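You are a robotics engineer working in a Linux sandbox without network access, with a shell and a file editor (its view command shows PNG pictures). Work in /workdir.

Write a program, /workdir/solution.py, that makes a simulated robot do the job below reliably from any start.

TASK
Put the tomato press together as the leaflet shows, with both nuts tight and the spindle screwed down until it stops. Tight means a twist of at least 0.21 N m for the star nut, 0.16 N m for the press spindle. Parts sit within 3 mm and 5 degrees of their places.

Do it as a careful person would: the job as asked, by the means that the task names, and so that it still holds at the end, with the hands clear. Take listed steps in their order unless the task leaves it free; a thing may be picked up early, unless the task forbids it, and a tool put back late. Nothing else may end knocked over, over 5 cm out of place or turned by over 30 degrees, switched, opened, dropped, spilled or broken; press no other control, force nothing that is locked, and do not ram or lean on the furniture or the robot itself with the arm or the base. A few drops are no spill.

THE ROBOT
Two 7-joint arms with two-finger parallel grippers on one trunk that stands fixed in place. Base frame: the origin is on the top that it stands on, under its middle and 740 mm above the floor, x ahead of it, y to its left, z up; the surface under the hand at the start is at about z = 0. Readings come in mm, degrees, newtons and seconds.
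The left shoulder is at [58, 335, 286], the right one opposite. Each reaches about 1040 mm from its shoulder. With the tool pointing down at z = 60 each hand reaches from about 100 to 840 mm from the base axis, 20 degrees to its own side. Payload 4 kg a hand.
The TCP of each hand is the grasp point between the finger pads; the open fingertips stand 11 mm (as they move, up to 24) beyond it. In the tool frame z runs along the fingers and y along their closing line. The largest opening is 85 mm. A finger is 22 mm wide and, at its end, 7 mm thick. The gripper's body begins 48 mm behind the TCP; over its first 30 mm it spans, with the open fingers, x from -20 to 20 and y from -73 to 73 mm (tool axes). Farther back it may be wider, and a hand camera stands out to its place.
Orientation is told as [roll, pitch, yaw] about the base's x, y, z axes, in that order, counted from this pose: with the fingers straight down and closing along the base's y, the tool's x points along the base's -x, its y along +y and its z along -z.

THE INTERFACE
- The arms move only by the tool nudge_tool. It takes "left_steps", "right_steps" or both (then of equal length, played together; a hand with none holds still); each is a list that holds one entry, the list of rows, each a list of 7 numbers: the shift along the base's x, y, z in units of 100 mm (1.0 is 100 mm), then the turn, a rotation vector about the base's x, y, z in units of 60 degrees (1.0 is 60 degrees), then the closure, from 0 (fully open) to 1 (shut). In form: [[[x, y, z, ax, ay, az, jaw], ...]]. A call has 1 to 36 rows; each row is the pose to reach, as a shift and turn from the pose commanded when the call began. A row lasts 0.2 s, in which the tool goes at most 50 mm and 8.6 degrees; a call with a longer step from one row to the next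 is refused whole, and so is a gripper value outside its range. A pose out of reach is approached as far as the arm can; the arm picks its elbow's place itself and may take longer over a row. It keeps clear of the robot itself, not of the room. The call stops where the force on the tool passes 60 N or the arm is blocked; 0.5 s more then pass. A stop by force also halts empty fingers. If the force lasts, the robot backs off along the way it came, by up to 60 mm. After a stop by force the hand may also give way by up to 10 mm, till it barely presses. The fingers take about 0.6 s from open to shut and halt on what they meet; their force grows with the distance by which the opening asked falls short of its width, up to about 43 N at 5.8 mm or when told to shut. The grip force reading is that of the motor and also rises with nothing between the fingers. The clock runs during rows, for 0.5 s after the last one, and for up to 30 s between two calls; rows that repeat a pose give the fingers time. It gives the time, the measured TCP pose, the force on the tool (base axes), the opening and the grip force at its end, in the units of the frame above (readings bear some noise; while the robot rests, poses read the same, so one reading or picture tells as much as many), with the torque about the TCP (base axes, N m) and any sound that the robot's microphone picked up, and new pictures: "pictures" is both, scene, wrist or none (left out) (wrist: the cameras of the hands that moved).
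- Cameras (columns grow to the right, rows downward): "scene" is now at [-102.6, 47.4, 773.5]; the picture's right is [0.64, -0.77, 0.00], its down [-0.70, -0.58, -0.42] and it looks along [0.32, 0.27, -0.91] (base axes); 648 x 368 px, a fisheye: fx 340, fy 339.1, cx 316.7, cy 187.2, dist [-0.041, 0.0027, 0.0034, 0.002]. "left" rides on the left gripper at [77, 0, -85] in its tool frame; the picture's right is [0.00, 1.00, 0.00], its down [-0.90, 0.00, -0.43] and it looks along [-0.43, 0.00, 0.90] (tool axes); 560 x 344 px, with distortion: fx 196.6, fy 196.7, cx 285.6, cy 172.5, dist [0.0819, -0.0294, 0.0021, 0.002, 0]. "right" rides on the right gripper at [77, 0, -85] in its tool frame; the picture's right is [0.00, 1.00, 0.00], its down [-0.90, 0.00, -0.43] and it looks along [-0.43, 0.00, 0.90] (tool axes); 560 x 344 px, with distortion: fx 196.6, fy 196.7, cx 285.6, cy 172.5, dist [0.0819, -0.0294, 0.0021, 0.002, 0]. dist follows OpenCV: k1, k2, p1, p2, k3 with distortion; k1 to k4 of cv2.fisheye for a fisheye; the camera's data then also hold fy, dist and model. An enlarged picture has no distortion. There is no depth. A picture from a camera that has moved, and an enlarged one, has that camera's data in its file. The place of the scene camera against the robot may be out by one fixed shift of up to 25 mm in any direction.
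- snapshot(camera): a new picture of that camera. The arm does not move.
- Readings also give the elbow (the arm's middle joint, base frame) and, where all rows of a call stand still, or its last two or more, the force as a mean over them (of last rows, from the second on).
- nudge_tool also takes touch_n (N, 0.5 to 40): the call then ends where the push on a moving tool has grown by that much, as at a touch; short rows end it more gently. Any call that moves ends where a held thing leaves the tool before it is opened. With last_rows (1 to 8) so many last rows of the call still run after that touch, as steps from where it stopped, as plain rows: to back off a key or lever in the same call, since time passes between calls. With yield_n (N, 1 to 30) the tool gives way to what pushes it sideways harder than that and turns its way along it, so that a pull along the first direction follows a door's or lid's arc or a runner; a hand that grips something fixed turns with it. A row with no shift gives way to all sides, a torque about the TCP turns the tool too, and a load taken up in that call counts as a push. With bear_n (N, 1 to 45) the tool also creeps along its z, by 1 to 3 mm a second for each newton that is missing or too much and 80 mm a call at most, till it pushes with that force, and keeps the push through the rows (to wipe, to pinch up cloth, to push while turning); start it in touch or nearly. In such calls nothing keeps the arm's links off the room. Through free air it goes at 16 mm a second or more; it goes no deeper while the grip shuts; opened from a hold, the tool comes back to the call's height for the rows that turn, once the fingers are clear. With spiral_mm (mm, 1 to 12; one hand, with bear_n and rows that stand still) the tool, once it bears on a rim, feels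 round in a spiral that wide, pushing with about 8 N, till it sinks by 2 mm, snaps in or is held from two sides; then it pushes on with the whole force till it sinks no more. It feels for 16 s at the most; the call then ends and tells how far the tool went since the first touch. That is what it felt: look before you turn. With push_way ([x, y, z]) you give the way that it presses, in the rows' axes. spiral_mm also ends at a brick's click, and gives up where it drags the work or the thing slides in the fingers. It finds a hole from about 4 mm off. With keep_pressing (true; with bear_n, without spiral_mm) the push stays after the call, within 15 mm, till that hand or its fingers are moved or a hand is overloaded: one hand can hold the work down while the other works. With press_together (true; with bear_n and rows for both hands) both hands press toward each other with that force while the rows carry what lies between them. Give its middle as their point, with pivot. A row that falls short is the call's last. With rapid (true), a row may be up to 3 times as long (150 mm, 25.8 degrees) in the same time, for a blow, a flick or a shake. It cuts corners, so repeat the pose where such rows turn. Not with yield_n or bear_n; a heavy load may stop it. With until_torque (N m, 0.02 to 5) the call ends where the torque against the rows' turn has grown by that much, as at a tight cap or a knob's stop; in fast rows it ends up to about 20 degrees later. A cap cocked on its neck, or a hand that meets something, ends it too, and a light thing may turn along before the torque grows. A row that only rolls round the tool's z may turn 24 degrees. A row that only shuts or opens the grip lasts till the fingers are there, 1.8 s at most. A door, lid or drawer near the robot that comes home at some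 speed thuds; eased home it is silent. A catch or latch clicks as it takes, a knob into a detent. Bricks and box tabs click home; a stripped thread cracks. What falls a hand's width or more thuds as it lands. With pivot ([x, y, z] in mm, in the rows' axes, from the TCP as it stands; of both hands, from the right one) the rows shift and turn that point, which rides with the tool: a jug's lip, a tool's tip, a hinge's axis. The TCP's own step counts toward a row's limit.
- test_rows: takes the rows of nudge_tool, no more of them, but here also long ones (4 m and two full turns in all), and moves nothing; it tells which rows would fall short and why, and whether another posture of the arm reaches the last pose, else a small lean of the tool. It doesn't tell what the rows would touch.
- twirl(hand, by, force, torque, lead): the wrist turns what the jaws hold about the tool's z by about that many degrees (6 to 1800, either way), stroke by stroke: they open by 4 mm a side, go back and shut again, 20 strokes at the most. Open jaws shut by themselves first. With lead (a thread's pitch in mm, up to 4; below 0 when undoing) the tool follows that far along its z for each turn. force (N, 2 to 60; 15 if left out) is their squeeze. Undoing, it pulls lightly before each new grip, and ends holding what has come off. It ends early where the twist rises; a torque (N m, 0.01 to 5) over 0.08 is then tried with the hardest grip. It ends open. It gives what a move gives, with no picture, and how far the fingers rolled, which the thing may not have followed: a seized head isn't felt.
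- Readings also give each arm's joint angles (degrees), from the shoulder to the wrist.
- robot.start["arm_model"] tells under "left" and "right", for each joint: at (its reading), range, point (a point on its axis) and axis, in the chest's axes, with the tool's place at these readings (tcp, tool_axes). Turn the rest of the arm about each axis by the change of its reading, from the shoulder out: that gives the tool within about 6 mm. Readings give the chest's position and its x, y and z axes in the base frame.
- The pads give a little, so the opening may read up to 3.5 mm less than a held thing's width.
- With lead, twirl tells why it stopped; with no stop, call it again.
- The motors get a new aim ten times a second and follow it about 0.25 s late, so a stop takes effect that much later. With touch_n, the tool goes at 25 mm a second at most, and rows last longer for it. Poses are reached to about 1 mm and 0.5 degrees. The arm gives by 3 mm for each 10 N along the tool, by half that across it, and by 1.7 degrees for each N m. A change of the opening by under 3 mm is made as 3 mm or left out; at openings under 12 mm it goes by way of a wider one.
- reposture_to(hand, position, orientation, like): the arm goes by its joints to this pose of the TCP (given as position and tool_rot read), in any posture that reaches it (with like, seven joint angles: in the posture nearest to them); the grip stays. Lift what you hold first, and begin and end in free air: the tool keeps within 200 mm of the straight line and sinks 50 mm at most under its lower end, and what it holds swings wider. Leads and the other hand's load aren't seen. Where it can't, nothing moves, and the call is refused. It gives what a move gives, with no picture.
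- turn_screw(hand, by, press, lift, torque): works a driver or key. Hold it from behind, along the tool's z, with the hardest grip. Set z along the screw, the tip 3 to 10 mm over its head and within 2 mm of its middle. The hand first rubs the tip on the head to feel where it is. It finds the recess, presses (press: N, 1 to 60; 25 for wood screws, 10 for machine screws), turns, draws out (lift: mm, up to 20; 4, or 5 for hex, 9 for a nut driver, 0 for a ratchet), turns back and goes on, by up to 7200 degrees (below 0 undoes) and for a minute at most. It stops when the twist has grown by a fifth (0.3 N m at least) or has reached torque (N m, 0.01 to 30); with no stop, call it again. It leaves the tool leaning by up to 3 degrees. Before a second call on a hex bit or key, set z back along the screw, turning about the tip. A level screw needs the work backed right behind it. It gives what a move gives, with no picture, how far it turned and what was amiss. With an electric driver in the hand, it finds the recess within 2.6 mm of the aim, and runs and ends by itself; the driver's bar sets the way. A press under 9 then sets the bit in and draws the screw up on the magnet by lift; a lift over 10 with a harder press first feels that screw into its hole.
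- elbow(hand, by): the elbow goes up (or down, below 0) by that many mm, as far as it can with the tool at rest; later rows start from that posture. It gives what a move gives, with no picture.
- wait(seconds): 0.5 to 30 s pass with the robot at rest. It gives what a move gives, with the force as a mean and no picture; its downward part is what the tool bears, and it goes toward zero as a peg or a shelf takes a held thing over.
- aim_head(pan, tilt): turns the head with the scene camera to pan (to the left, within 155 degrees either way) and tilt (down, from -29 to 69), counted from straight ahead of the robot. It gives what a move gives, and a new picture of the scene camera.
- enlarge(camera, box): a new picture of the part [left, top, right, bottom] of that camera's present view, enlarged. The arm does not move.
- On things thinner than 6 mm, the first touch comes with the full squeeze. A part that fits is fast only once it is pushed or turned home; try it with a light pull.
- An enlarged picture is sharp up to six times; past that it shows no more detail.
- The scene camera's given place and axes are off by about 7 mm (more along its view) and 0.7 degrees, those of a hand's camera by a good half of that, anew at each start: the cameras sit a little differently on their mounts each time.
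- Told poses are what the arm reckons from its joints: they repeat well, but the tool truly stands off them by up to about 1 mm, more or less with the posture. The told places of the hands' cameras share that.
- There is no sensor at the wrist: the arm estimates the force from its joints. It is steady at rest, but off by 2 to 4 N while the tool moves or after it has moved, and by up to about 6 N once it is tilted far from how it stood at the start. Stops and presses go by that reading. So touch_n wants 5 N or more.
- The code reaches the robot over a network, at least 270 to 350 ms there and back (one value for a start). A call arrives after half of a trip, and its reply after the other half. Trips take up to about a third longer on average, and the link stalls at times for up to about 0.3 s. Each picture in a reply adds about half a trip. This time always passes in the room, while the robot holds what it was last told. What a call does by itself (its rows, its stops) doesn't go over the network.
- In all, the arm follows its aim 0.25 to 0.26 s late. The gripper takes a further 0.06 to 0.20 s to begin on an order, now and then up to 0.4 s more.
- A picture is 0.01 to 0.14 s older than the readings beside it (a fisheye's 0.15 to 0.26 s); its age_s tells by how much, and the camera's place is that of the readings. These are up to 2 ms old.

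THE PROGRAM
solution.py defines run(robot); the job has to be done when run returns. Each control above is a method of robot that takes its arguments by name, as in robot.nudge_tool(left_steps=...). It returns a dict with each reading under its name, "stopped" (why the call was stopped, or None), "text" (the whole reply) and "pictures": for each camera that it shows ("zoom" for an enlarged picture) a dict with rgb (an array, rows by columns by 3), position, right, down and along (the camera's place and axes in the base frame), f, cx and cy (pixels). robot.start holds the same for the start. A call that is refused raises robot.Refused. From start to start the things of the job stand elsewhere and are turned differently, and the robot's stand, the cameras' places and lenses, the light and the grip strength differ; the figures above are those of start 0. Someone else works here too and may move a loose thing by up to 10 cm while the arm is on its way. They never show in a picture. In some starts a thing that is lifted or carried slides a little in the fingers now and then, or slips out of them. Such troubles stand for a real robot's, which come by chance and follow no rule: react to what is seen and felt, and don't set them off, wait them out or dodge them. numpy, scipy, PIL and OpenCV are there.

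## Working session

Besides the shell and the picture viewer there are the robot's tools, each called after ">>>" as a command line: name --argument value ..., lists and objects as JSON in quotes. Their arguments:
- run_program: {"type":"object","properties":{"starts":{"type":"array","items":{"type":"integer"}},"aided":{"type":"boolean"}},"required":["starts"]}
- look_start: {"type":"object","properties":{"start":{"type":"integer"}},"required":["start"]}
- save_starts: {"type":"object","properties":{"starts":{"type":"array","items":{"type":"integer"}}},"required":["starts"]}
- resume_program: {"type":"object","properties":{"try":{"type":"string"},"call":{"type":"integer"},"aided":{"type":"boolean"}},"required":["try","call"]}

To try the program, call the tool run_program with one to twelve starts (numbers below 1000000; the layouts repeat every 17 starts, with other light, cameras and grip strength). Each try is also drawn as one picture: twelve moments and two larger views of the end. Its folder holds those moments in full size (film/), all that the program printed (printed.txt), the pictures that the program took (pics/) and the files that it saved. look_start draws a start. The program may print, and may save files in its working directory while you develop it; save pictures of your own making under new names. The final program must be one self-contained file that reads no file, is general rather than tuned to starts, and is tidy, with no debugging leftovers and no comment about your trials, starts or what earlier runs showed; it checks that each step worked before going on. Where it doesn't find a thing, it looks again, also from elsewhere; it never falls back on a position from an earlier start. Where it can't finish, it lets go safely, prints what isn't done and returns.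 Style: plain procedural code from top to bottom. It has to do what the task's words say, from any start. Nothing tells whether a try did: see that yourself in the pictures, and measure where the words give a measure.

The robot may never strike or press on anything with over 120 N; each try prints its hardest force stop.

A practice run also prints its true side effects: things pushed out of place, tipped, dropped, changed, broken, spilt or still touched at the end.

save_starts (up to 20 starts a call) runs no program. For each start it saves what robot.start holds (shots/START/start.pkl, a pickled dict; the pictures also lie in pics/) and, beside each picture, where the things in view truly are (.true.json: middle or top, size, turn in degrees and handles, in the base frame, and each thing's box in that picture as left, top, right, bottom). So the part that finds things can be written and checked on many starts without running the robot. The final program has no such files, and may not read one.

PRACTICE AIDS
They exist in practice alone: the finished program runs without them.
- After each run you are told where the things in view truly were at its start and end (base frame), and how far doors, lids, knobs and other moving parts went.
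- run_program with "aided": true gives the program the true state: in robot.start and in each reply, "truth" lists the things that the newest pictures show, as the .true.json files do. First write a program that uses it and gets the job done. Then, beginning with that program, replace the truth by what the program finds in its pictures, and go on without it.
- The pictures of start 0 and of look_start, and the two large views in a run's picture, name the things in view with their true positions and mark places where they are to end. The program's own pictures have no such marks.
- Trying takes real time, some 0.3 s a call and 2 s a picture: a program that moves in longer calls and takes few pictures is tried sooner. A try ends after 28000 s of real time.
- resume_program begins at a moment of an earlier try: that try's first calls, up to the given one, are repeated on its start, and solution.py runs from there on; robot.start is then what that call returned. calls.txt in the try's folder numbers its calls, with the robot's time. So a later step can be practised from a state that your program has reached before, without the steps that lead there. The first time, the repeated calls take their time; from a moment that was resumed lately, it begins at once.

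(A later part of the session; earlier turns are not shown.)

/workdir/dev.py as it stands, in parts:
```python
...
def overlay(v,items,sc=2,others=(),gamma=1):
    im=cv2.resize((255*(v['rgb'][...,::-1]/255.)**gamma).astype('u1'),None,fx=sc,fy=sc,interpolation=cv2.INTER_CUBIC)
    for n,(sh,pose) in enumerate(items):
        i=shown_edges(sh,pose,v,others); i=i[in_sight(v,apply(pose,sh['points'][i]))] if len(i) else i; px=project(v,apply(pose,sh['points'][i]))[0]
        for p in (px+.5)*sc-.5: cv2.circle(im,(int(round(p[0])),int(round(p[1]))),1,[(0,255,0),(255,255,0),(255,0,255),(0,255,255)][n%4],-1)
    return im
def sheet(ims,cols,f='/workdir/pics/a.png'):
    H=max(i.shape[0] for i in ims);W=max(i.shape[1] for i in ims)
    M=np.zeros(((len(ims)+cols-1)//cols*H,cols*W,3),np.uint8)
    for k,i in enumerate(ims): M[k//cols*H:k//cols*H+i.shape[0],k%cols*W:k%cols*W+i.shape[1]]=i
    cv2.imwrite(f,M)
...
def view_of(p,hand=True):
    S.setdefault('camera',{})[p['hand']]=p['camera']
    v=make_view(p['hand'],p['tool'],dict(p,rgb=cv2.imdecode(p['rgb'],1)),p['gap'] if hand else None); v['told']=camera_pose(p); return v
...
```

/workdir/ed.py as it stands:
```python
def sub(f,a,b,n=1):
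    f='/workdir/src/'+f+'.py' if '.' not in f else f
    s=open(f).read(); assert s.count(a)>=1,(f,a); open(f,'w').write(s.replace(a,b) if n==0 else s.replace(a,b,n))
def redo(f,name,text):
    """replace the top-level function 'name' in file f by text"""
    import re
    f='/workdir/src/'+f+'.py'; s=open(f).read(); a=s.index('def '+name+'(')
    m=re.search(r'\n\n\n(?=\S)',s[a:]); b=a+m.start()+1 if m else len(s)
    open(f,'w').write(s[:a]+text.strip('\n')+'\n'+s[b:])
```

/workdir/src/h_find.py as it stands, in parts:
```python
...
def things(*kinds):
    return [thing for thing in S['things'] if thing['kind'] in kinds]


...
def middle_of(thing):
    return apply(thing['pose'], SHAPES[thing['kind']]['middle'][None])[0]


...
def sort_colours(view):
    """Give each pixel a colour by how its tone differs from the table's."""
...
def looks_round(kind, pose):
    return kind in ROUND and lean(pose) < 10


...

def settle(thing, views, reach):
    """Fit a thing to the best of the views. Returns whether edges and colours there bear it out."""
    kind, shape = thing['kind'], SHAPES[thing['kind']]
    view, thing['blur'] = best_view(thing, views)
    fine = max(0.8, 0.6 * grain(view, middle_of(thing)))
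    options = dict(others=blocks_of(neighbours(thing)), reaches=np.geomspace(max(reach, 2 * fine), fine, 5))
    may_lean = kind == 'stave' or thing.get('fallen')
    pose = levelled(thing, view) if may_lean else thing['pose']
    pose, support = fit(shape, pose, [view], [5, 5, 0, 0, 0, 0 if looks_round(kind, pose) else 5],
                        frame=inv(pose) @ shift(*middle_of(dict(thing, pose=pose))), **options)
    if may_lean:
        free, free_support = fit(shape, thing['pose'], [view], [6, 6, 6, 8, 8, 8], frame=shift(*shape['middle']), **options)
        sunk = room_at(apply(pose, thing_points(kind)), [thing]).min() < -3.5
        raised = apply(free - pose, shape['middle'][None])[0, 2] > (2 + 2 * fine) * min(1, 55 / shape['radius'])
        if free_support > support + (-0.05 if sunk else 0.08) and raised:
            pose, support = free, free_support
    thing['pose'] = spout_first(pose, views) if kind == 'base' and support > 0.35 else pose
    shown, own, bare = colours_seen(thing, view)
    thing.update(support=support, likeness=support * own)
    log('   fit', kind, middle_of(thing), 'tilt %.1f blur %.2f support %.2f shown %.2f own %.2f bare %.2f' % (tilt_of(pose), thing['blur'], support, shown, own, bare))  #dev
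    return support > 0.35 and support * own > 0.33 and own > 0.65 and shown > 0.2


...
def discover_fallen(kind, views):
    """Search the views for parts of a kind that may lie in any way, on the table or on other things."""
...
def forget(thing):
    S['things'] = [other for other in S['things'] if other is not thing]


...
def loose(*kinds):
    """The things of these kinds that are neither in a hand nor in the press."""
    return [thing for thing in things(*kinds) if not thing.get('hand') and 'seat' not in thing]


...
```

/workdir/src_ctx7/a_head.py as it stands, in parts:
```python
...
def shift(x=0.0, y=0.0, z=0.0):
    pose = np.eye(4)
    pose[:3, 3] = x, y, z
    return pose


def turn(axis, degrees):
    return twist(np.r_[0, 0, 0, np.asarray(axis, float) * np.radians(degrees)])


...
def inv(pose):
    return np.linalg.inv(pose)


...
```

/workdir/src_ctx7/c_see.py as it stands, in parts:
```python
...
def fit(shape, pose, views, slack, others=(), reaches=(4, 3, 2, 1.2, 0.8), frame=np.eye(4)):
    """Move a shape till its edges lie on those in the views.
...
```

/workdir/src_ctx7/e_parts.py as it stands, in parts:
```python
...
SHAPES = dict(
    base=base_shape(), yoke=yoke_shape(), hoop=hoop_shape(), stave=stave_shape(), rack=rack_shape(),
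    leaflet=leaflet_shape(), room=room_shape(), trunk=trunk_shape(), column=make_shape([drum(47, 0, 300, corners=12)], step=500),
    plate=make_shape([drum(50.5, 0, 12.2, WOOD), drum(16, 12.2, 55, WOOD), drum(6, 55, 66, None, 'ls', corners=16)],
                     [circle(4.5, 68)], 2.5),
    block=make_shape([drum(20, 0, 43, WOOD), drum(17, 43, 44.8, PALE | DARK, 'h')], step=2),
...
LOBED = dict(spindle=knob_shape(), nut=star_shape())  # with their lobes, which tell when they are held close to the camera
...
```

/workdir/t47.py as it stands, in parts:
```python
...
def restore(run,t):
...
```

View /workdir/pics/a.png

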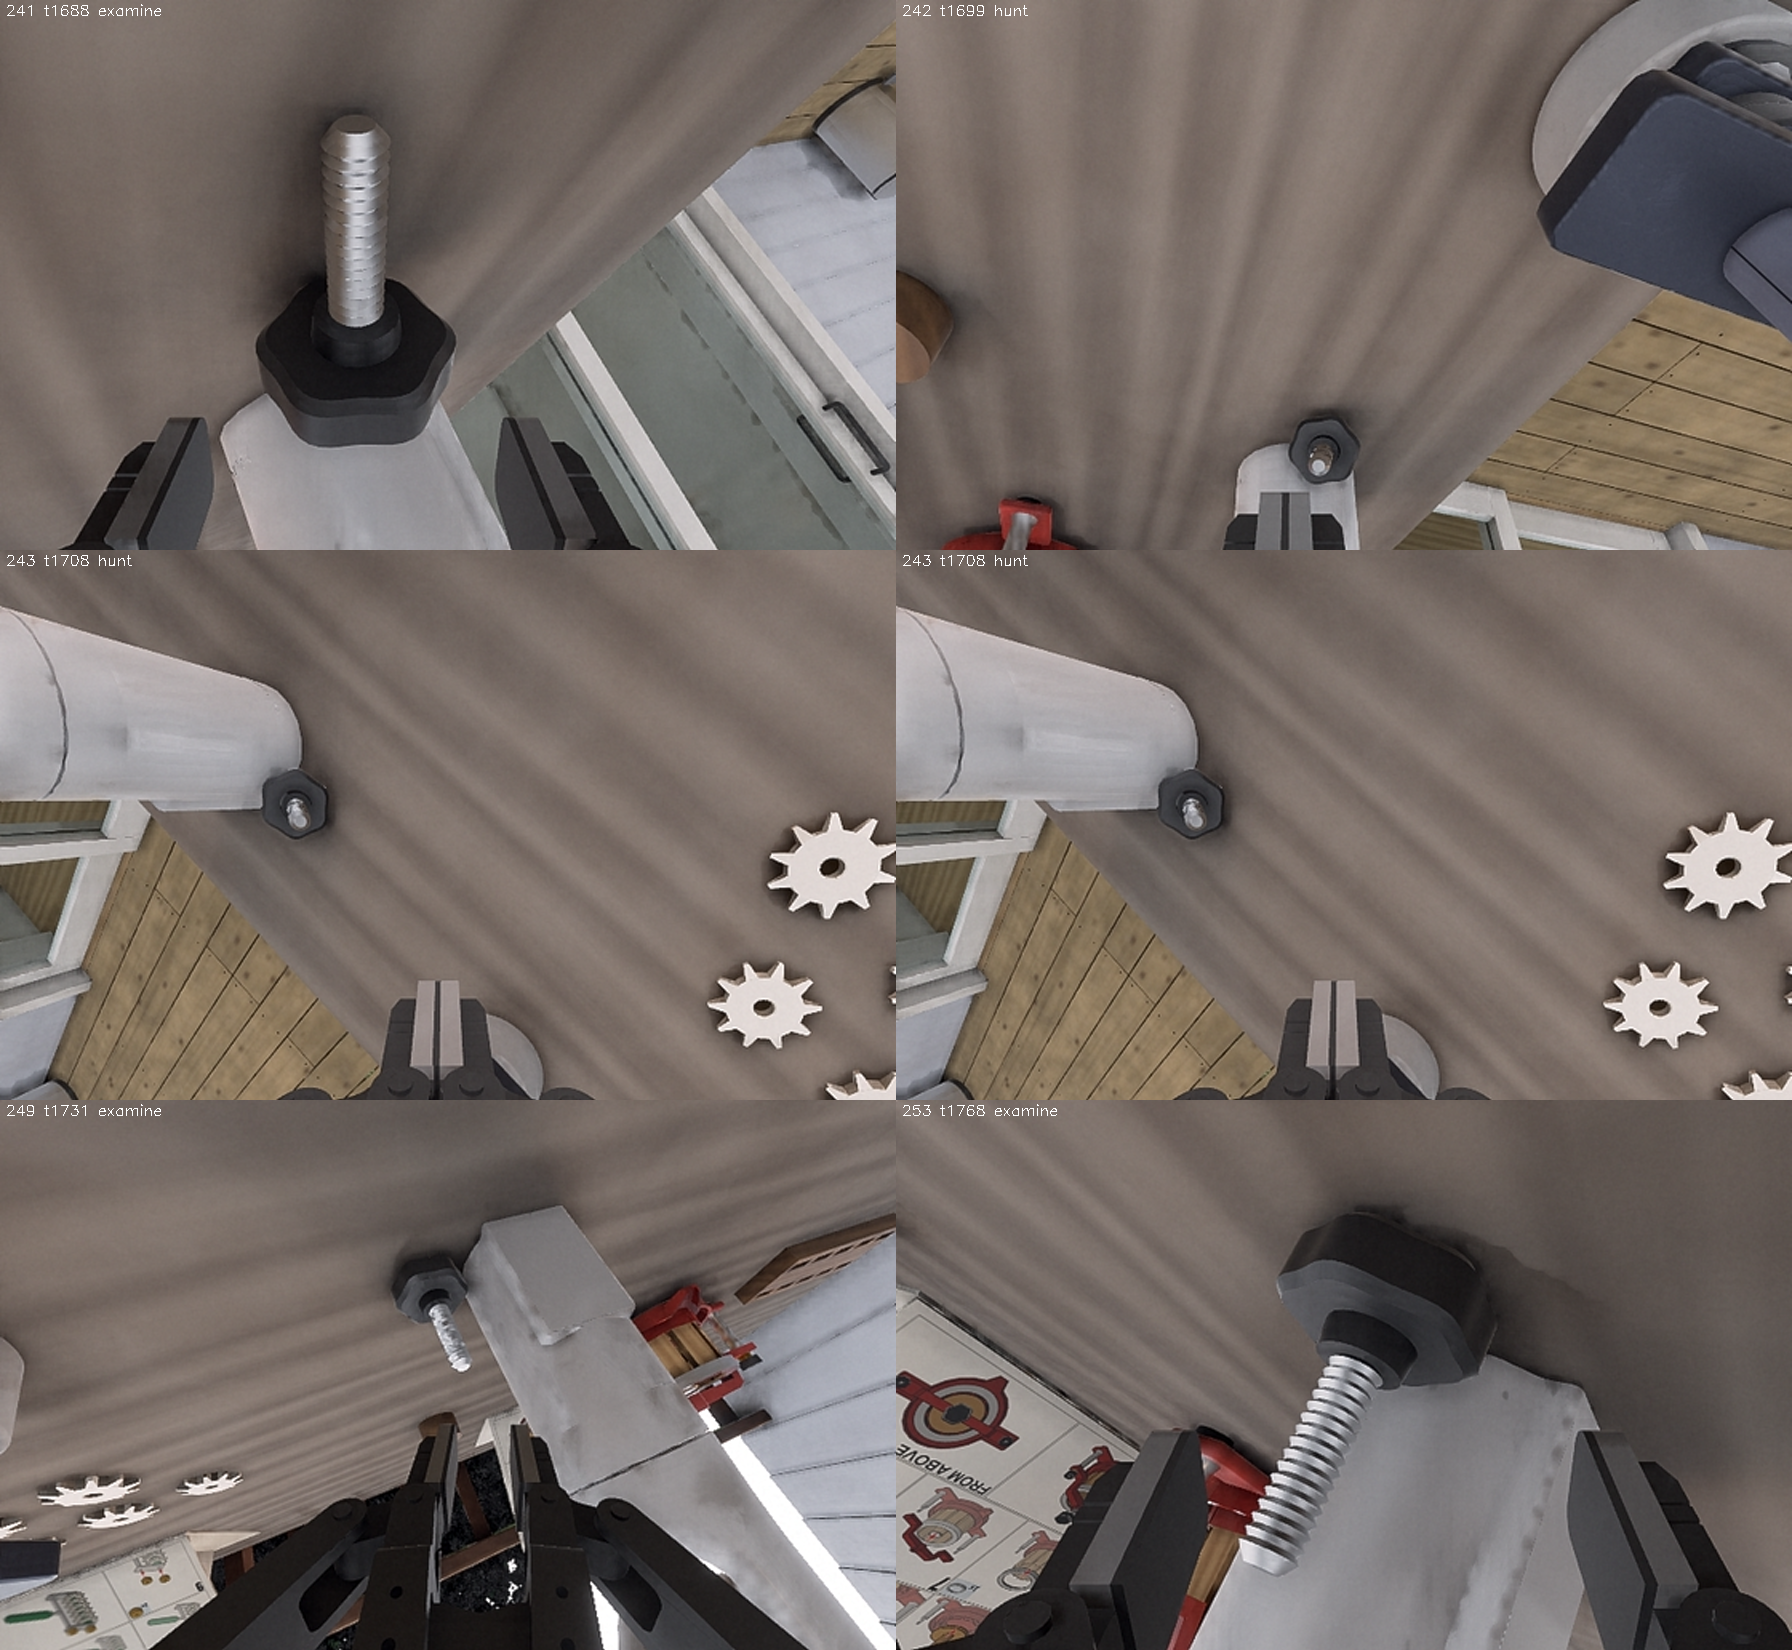

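```bash
cd /workdir && cat src/c_see.py | sed -n '1,200p'; sed -n '/^def lobed/,/^$/p;/^def make_shape/,/^$/p' src/b_shape.py
```

```text
# ---------------------------------------------------------------- pictures

def project(view, points):
    """Pixels and depths of points."""
    local = (points - view['eye']) @ view['axes']
    depth = np.maximum(local[..., 2], 1.0)
    return local[..., :2] * (view['f'] / depth)[..., None] + view['centre'], depth


def lookup(image, pixels):
    """The image's values at these pixels; zero outside of it."""
    flat = pixels.reshape(-1, 2).astype(np.float32)
    padded = np.zeros((len(flat) // 4096 + 1, 4096, 2), np.float32)
    padded.reshape(-1, 2)[:len(flat)] = flat
    values = cv2.remap(image, padded if len(flat) >= 4096 else padded[:, :len(flat) + 1], None, cv2.INTER_LINEAR)
    return values.reshape((-1,) + image.shape[2:])[:len(flat)].reshape(pixels.shape[:-1] + image.shape[2:])


def in_sight(view, points):
    """Which points lie within the picture and clear of the hand."""
    return lookup(view['open'], project(view, points)[0]) > 0


def tones(rgb):
    """Brightness, redness and yellowness, as logarithms, so that exposure and colour cast only shift them."""
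    r, g, b = np.moveaxis(np.log(rgb.astype(np.float32) + 8), 2, 0)
    return np.dstack([(r + g + b) / 3, r - g, g - b])


def ground(view, pixels, z=0.0):
    """Where the rays through these pixels come down to the height z."""
    rays = np.c_[(pixels - view['centre']) / view['f'], np.ones(len(pixels))] @ view['axes'].T
    return view['eye'] + rays * np.minimum((view['eye'][2] - z) / np.maximum(-rays[:, 2:], 1e-3), 3000)


def covered(view, blocks, grow=0):
    """The pixels that these blocks, each a list of solids with a pose, cover."""
    mask = np.zeros(view['tone'].shape[:2], np.uint8)
    for solids, pose in blocks:
        for solid in solids:
            corners = apply(pose, np.vstack([solid['low'], solid['high']]))
            depth = (corners - view['eye']) @ view['axes'][:, 2] - 8
            if depth.max() < 0:
                continue
            a, b = (v.ravel() for v in np.meshgrid(np.flatnonzero(depth >= 0), np.flatnonzero(depth < 0)))
            cuts = corners[a] + (depth[a] / (depth[a] - depth[b]))[:, None] * (corners[b] - corners[a])
            pixels = project(view, np.vstack([corners[depth >= 0], cuts]))[0]
            frame = oblong(-1, mask.shape[1], -1, mask.shape[0], 0)[:, :2].astype(np.float32)
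            area, outline = cv2.intersectConvexConvex(cv2.convexHull(pixels.astype(np.float32)), frame)
            if area > 0:
                cv2.fillConvexPoly(mask, cv2.convexHull(np.round(outline * 4).astype(np.int32)), 1, shift=2)
    return cv2.dilate(mask, np.ones((2 * grow + 1,) * 2, np.uint8)) > 0


def grain(view, point):
    """The size of a pixel at this point."""
    return float(project(view, point)[1]) / view['f']


def faces_shown(shape, pose, view):
    """For each edge sample of a shape, whether the first and the second face at it are turned to the camera."""
    rays = apply(inv(pose), view['eye'][None])[0] - shape['points']
    return [(rays * shape[k]).sum(1) > 0 for k in ('first', 'second')]


def shown_edges(shape, pose, view, others=(), samples=700):
    """The edge samples of a shape that face this view and that neither it nor the others hide."""
    first, second = faces_shown(shape, pose, view)
    points = apply(pose, shape['points'])
    index = np.flatnonzero(np.where(shape['outline_only'], first != second, first | second))
    index = index[np.linspace(0, len(index) - 1, min(samples, len(index))).astype(int)]
    for solids, place in [(shape['solids'], pose)] * (len(shape['solids']) > 1) + list(others):
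        index = index[~hidden(solids, place, view['eye'], points[index])]
    return index


def find_edges(view, points, along, reach):
    """For edge samples: the pixel, its normal, how far off along it the picture has an edge, and how clear that is."""
    pixels, depth = project(view, points)
    step = project(view, points + along)[0] - pixels
    tangent = unit(step)
    normal = tangent[:, ::-1] * [1, -1]
    size = int(np.clip(np.ceil(reach * view['f'] / np.median(depth)), 2, 30))
    offsets = np.arange(-size - 2, size + 3)
    strip = (pixels[:, None, None] + offsets[:, None, None] * normal[:, None, None]
             + np.array([-2.0, 0, 2])[:, None] * tangent[:, None, None])
    profile = lookup(view['tone'], strip.clip(0, np.array(view['tone'].shape[1::-1]) - 1)).mean(2)
    slope = np.linalg.norm(profile[:, 2:] - profile[:, :-2], axis=2)
    before, here, after = slope[:, :-2], slope[:, 1:-1], slope[:, 2:]
    clear = here / (here + 0.12) * ((here >= before) & (here >= after))
    best = (clear * np.exp(-0.8 * (offsets[2:-2] / size) ** 2)).argmax(1)
    a, b, c, clear = (v[np.arange(len(points)), best] for v in (before, here, after, clear))
    off = best - size + ((a - c) / np.minimum(2 * (a - 2 * b + c), -1e-6)).clip(-0.5, 0.5)
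    clear = clear * (b > 0.045) * (np.linalg.norm(step, axis=1) * depth / view['f'] > 0.25)
    return pixels, normal, off, clear, depth


def fit(shape, pose, views, slack, others=(), reaches=(4, 3, 2, 1.2, 0.8), frame=np.eye(4)):
    """Move a shape till its edges lie on those in the views.

    slack says how far it may go along and about the three axes of a frame that rides with it (mm, degrees).
    Its outline may swell a little besides, so that a thin thing's width doesn't decide how far off it is.
    Returns the pose and the share of its shown edges that the pictures bear out.
    """
    slack = np.r_[np.array(slack, float) * np.repeat([1, np.pi / 180], 3) + 1e-6, 0.3]
    total, support = np.zeros(7), 0.0
    for reach in reaches:
        rows, misses, weights, scales = [], [], [], []
        for view in views:
            index = shown_edges(shape, pose, view, others)
            index = index[in_sight(view, apply(pose, shape['points'][index]))]
            if len(index) < 4:
                continue
            local = shape['points'][index]
            pixels, normal, off, clear, depth = find_edges(view, apply(pose, local), shape['along'][index] @ pose[:3, :3].T, reach)
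            sideways = np.c_[normal, -((pixels - view['centre']) * normal).sum(1) / view['f']] @ view['axes'].T @ (pose @ frame)[:3, :3]
            outward = (sideways * ((shape['first'] + shape['second'])[index] @ frame[:3, :3])).sum(1)
            swell = np.sign(outward) * np.not_equal(*faces_shown(shape, pose, view))[index]
            rows.append(np.c_[sideways, np.cross(apply(inv(frame), local), sideways), swell])
            misses.append(off * depth / view['f'])
            weights.append(clear)
            scales.append(np.maximum(reach / 3, 0.5 * depth / view['f']))
        if not rows:
            return pose, 0.0
        rows, misses, weights, scales = (np.concatenate(v) for v in (rows, misses, weights, scales))
        step = np.zeros(7)
        for n in range(6):
            w = weights / (1 + ((misses - rows @ step) / (scales * (2 if n < 2 else 1))) ** 2) ** 2 / (2 * scales) ** 2
            step = np.linalg.solve((rows.T * w) @ rows + np.diag(slack ** -2), (rows.T * w) @ misses - total / slack ** 2)
        pose, total = pose @ frame @ twist(step[:6]) @ inv(frame), total + np.r_[step[:6], 0]
        support = np.mean((weights > 0.3) & (np.abs(misses - rows @ step) < np.maximum(min(0.7, reach), 2 * scales)))
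    return pose, support



def edge_maps(view, slop):
    """For each of eight directions, how clear an edge that runs that way is within slop pixels."""
    if slop not in view:
        tone = cv2.GaussianBlur(view['tone'], (0, 0), 0.6)
        gx, gy = (cv2.Sobel(tone, cv2.CV_32F, a, 1 - a, scale=0.25) for a in (1, 0))
        across = np.arctan2(2 * (gx * gy).sum(2), (gx * gx - gy * gy).sum(2)) / 2
        slope = np.sqrt((gx * gx + gy * gy).sum(2))
        clear = slope / (slope + 0.12) * (slope > 0.04) * view.get('fresh', 1)
        rows, columns = np.indices(slope.shape, np.float32)
        for side in (1, -1):
            clear *= slope >= cv2.remap(slope, columns + side * np.cos(across), rows + side * np.sin(across), cv2.INTER_LINEAR)
        maps = []
        for k in range(8):
            spread = best = (255 * clear * np.maximum(-np.cos(2 * across - k * np.pi / 4), 0) ** 3).astype(np.uint8)
            for n in range(1, slop + 1):
                spread = cv2.dilate(spread, cv2.getStructuringElement(cv2.MORPH_CROSS if n % 2 else cv2.MORPH_RECT, (3, 3)))
                best = np.maximum(best, cv2.convertScaleAbs(spread, alpha=1 - 0.6 * (n / (slop + 0.5)) ** 2))
            maps.append(best)
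        view[slop] = np.array(maps)
    return view[slop]


def pixel_table(view, points, shifts):
    """Rows and columns of the points, moved by each of the shifts."""
    local = ((points - view['eye']) @ view['axes']).astype(np.float32) + (shifts @ view['axes']).astype(np.float32)[:, None]
    scale = np.float32(view['f']) / np.maximum(local[..., 2], 1)
    return tuple((local[..., k] * scale + np.float32(view['centre'][k] + 0.5)).clip(0, size - 1).astype(np.int32)
                 for k, size in zip((1, 0), view['tone'].shape))


def edge_scores(shape, pose, shifts, view, slop, samples=64):
    """How well the view's edges bear out the shape at this pose, moved by each of the shifts, and how much of it shows."""
    index = shown_edges(shape, pose, view, samples=2 * samples)
    if len(index) < 4:
        return np.zeros(len(shifts)), np.zeros(len(shifts))
    index = index[np.linspace(0, len(index) - 1, min(samples, len(index))).astype(int)]
    points = apply(pose, shape['points'][index])
    way = project(view, points + shape['along'][index] @ pose[:3, :3].T)[0] - project(view, points)[0]
    rows, columns = pixel_table(view, points, shifts)
    shown = view['open'][rows, columns]
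    clear = edge_maps(view, int(np.clip(round(slop), 1, 12)))[np.round(heading(way) / 22.5).astype(int) % 8, rows, columns]
    return (clear * shown).sum(1) / (255 * np.maximum(shown.sum(1), 1)), shown.mean(1)


def facing_spots(shape, pose, view):
    """The places and colours of those spots on a shape that face the camera."""
    eye = apply(inv(pose), view['eye'][None])[0]
    facing = (unit(eye - shape['spots']) * shape['spot_normals']).sum(1) > 0.2
    shaded = (shape['spot_colours'] == WOOD) & (shape['spot_normals'] @ pose[2, :3] < 0.5)
    return apply(pose, shape['spots'][facing]), (shape['spot_colours'] | np.uint8(BROWN) * shaded)[facing]


def colour_scores(shape, pose, shifts, view):
    """The share of the shape's spots that have their colour in the view, for each of the shifts."""
    points, colours = facing_spots(shape, pose, view)
    rows, columns = pixel_table(view, points, shifts)
    shown = view['open'][rows, columns]
    return (((view['colour'][rows, columns] & colours) > 0) * shown).sum(1) / np.maximum(shown.sum(1), 1)
def lobed(radius, depth, lobes, z):
    outline = ring(1.0, 0.0, 8 * lobes)
    return outline * (radius - depth * (1 - np.cos(np.arange(8 * lobes) * np.pi / 4)) / 2)[:, None] + z * Z

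def make_shape(solids, lines=(), step=4.0, spots=(), most=999):
    """Solids with sample points on their edges.
```

```bash
cd /workdir && cat > /tmp/e.py <<'EOF'
from ed import *
sub('h_find', '''def settle(thing, views, reach):''', '''def fit_part(kind, pose, view, slack, frame, options):
    """Fit a kind's shape. The spindle is then tried with the lobes of its knob, turned this way and that."""
    fits = [fit(SHAPES[kind], pose, [view], slack, frame=frame, **options)]
    for spin in range(0, 60, 10) if kind == 'spindle' and fits[0][1] > 0.3 else []:
        pose, support = fit(LOBED[kind], fits[0][0] @ turn(Z, spin), [view], slack, frame=turn(Z, -spin) @ frame, **options)
        fits.append((pose @ turn(Z, -spin), support))
    return max(fits, key=lambda each: each[1])


def settle(thing, views, reach):''')
sub('h_find', '''    pose, support = fit(shape, pose, [view], [5, 5, 0, 0, 0, 0 if looks_round(kind, pose) else 5],
                        frame=inv(pose) @ shift(*middle_of(dict(thing, pose=pose))), **options)
''', '''    pose, support = fit_part(kind, pose, view, [5, 5, 0, 0, 0, 0 if looks_round(kind, pose) else 5],
                             inv(pose) @ shift(*middle_of(dict(thing, pose=pose))), options)
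''')
sub('h_find', "fit(shape, thing['pose'], [view], [6, 6, 6, 8, 8, 8], frame=shift(*shape['middle']), **options)", "fit_part(kind, thing['pose'], view, [6, 6, 6, 8, 8, 8], shift(*shape['middle']), options)")
EOF
PYTHONPATH=/workdir python3 /tmp/e.py; cat > t68.py <<'EOF'
from t47 import *
import dev
def mlog(*a):
    if 'fallen' in a[0] or 'cand' in a[0] and a[1]>10: print('   ',*[np.round(x,2) if isinstance(x,(float,np.ndarray)) else x for x in a],end='')
dev.log=mlog; dev.check=lambda t:''
ims=[]
for run,t in (('019_start63',1699.9),('019_start63',1708.9),('019_start63',1731.9),('019_start63',1768.9),('017_start34',2215.9),('017_start48',1709.9)):
    p=restore(run,t); v=view_of(p); sort_colours(v)
    for th in loose('spindle'): forget(th)
    t0=time.time(); discover_fallen('spindle',[v]); print('\n',t,p['tag'],'cpu',round(time.time()-t0,1))
    ims.append(overlay(v,[(SHAPES[t['kind']],t['pose']) for t in loose('spindle')+things('column')],1.2))
sheet(ims,2)
EOF
python3 t68.py
```

```text
          cand 13.12          cand 10.11          cand 10.73          cand 10.83          cand 14.49          cand 12.76          cand 17.56          cand 11.55          cand 12.8
 1699.9 hunt cpu 10.1
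          cand 10.64          cand 13.63          cand 10.01          cand 12.92          cand 11.71          cand 15.97
 1708.9 hunt cpu 9.8
          cand 23.17          cand 23.37          cand 21.76          cand 18.7          cand 20.22          cand 24.95          cand 10.21          cand 20.36          cand 21.3          cand 25.36          cand 23.22          cand 18.35       fallen spindle [ 52.2  257.12  37.  ] 180.0 0.84 0.25 
 1731.9 examine cpu 10.8
          cand 33.31          cand 33.34          cand 30.44          cand 10.33          cand 32.77          cand 31.24          cand 31.49          cand 30.4
 1768.9 examine cpu 8.9
          cand 26.78          cand 26.38          cand 26.78       fallen spindle [485.5 229.9  37. ] 180.0 0.75 0.27 
 2215.9 hunt cpu 5.4
          cand 14.47          cand 16.04          cand 12.43          cand 12.92          cand 12.57          cand 12.23          cand 15.4          cand 11.71          cand 17.62       fallen spindle [317.81 580.24 102.93] 29.78 0.61 0.18 
 1709.9 hunt cpu 15.9
```

View /workdir/pics/a.png

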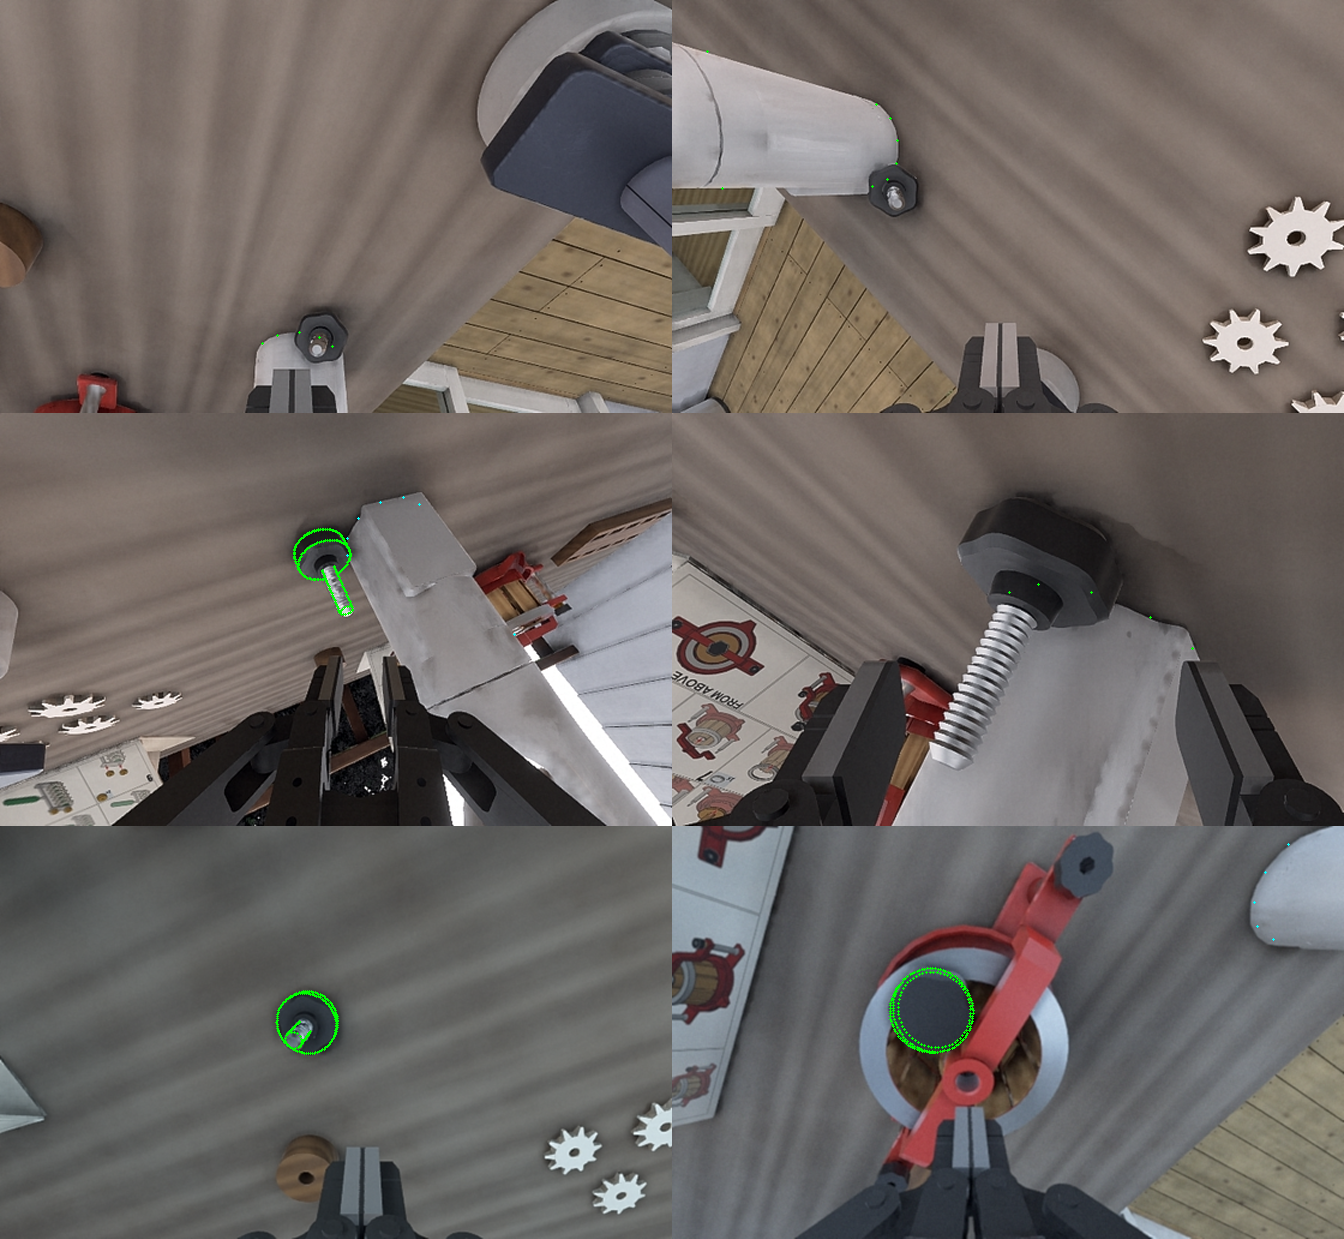

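```bash
cd /workdir; ls; wc -l src/*.py
```

```text
all.sh
basepar.pkl
build.py
dev.py
devrun.py
e1.py
e2.py
e3.py
e4.py
e5.py
e6.py
e7.py
e8.py
ed.py
fingpar.pkl
fix008L.npy
fix008R.npy
lg.sh
loads.pkl
lst.py
mock.py
mont.py
p1.py
p2.py
p3.py
p4.py
p5.py
pics
rep.py
runs
shots
sits.pkl
solution.py
src
src_ctx3
src_ctx4
src_ctx5
src_ctx6
src_ctx7
start0
t1.py
t10.py
t11.py
t12.py
t13.py
t14.py
t15.py
t16.py
t17.py
t18.py
t19.py
t2.py
t20.py
t21.py
t22.py
t23.py
t24.py
t25.py
t26.py
t27.py
t28.py
t29.py
t3.py
t30.py
t31.py
t32.py
t33.py
t34.py
t35.py
t36.py
t37.py
t38.py
t39.py
t4.py
t40.py
t41.py
t42.py
t43.py
t44.py
t45.py
t46.py
t47.py
t48.py
t49.py
t5.py
t50.py
t51.py
t52.py
t53.py
t54.py
t55.py
t56.py
t57.py
t58.py
t59.py
t6.py
t60.py
t61.py
t62.py
t63.py
t64.py
t65.py
t66.py
t67.py
t68.py
t7.py
t8.py
t9.py
x1.py
x2.py
x3.py
x4.py
x5.py
xlib.py
    96 src/a_head.py
   155 src/b_shape.py
   194 src/c_see.py
   119 src/d_arm.py
   155 src/e_parts.py
   273 src/f_move.py
    47 src/g_look.py
   433 src/h_find.py
   315 src/i_plan.py
   348 src/j_handle.py
   227 src/k_job.py
  2362 total
```

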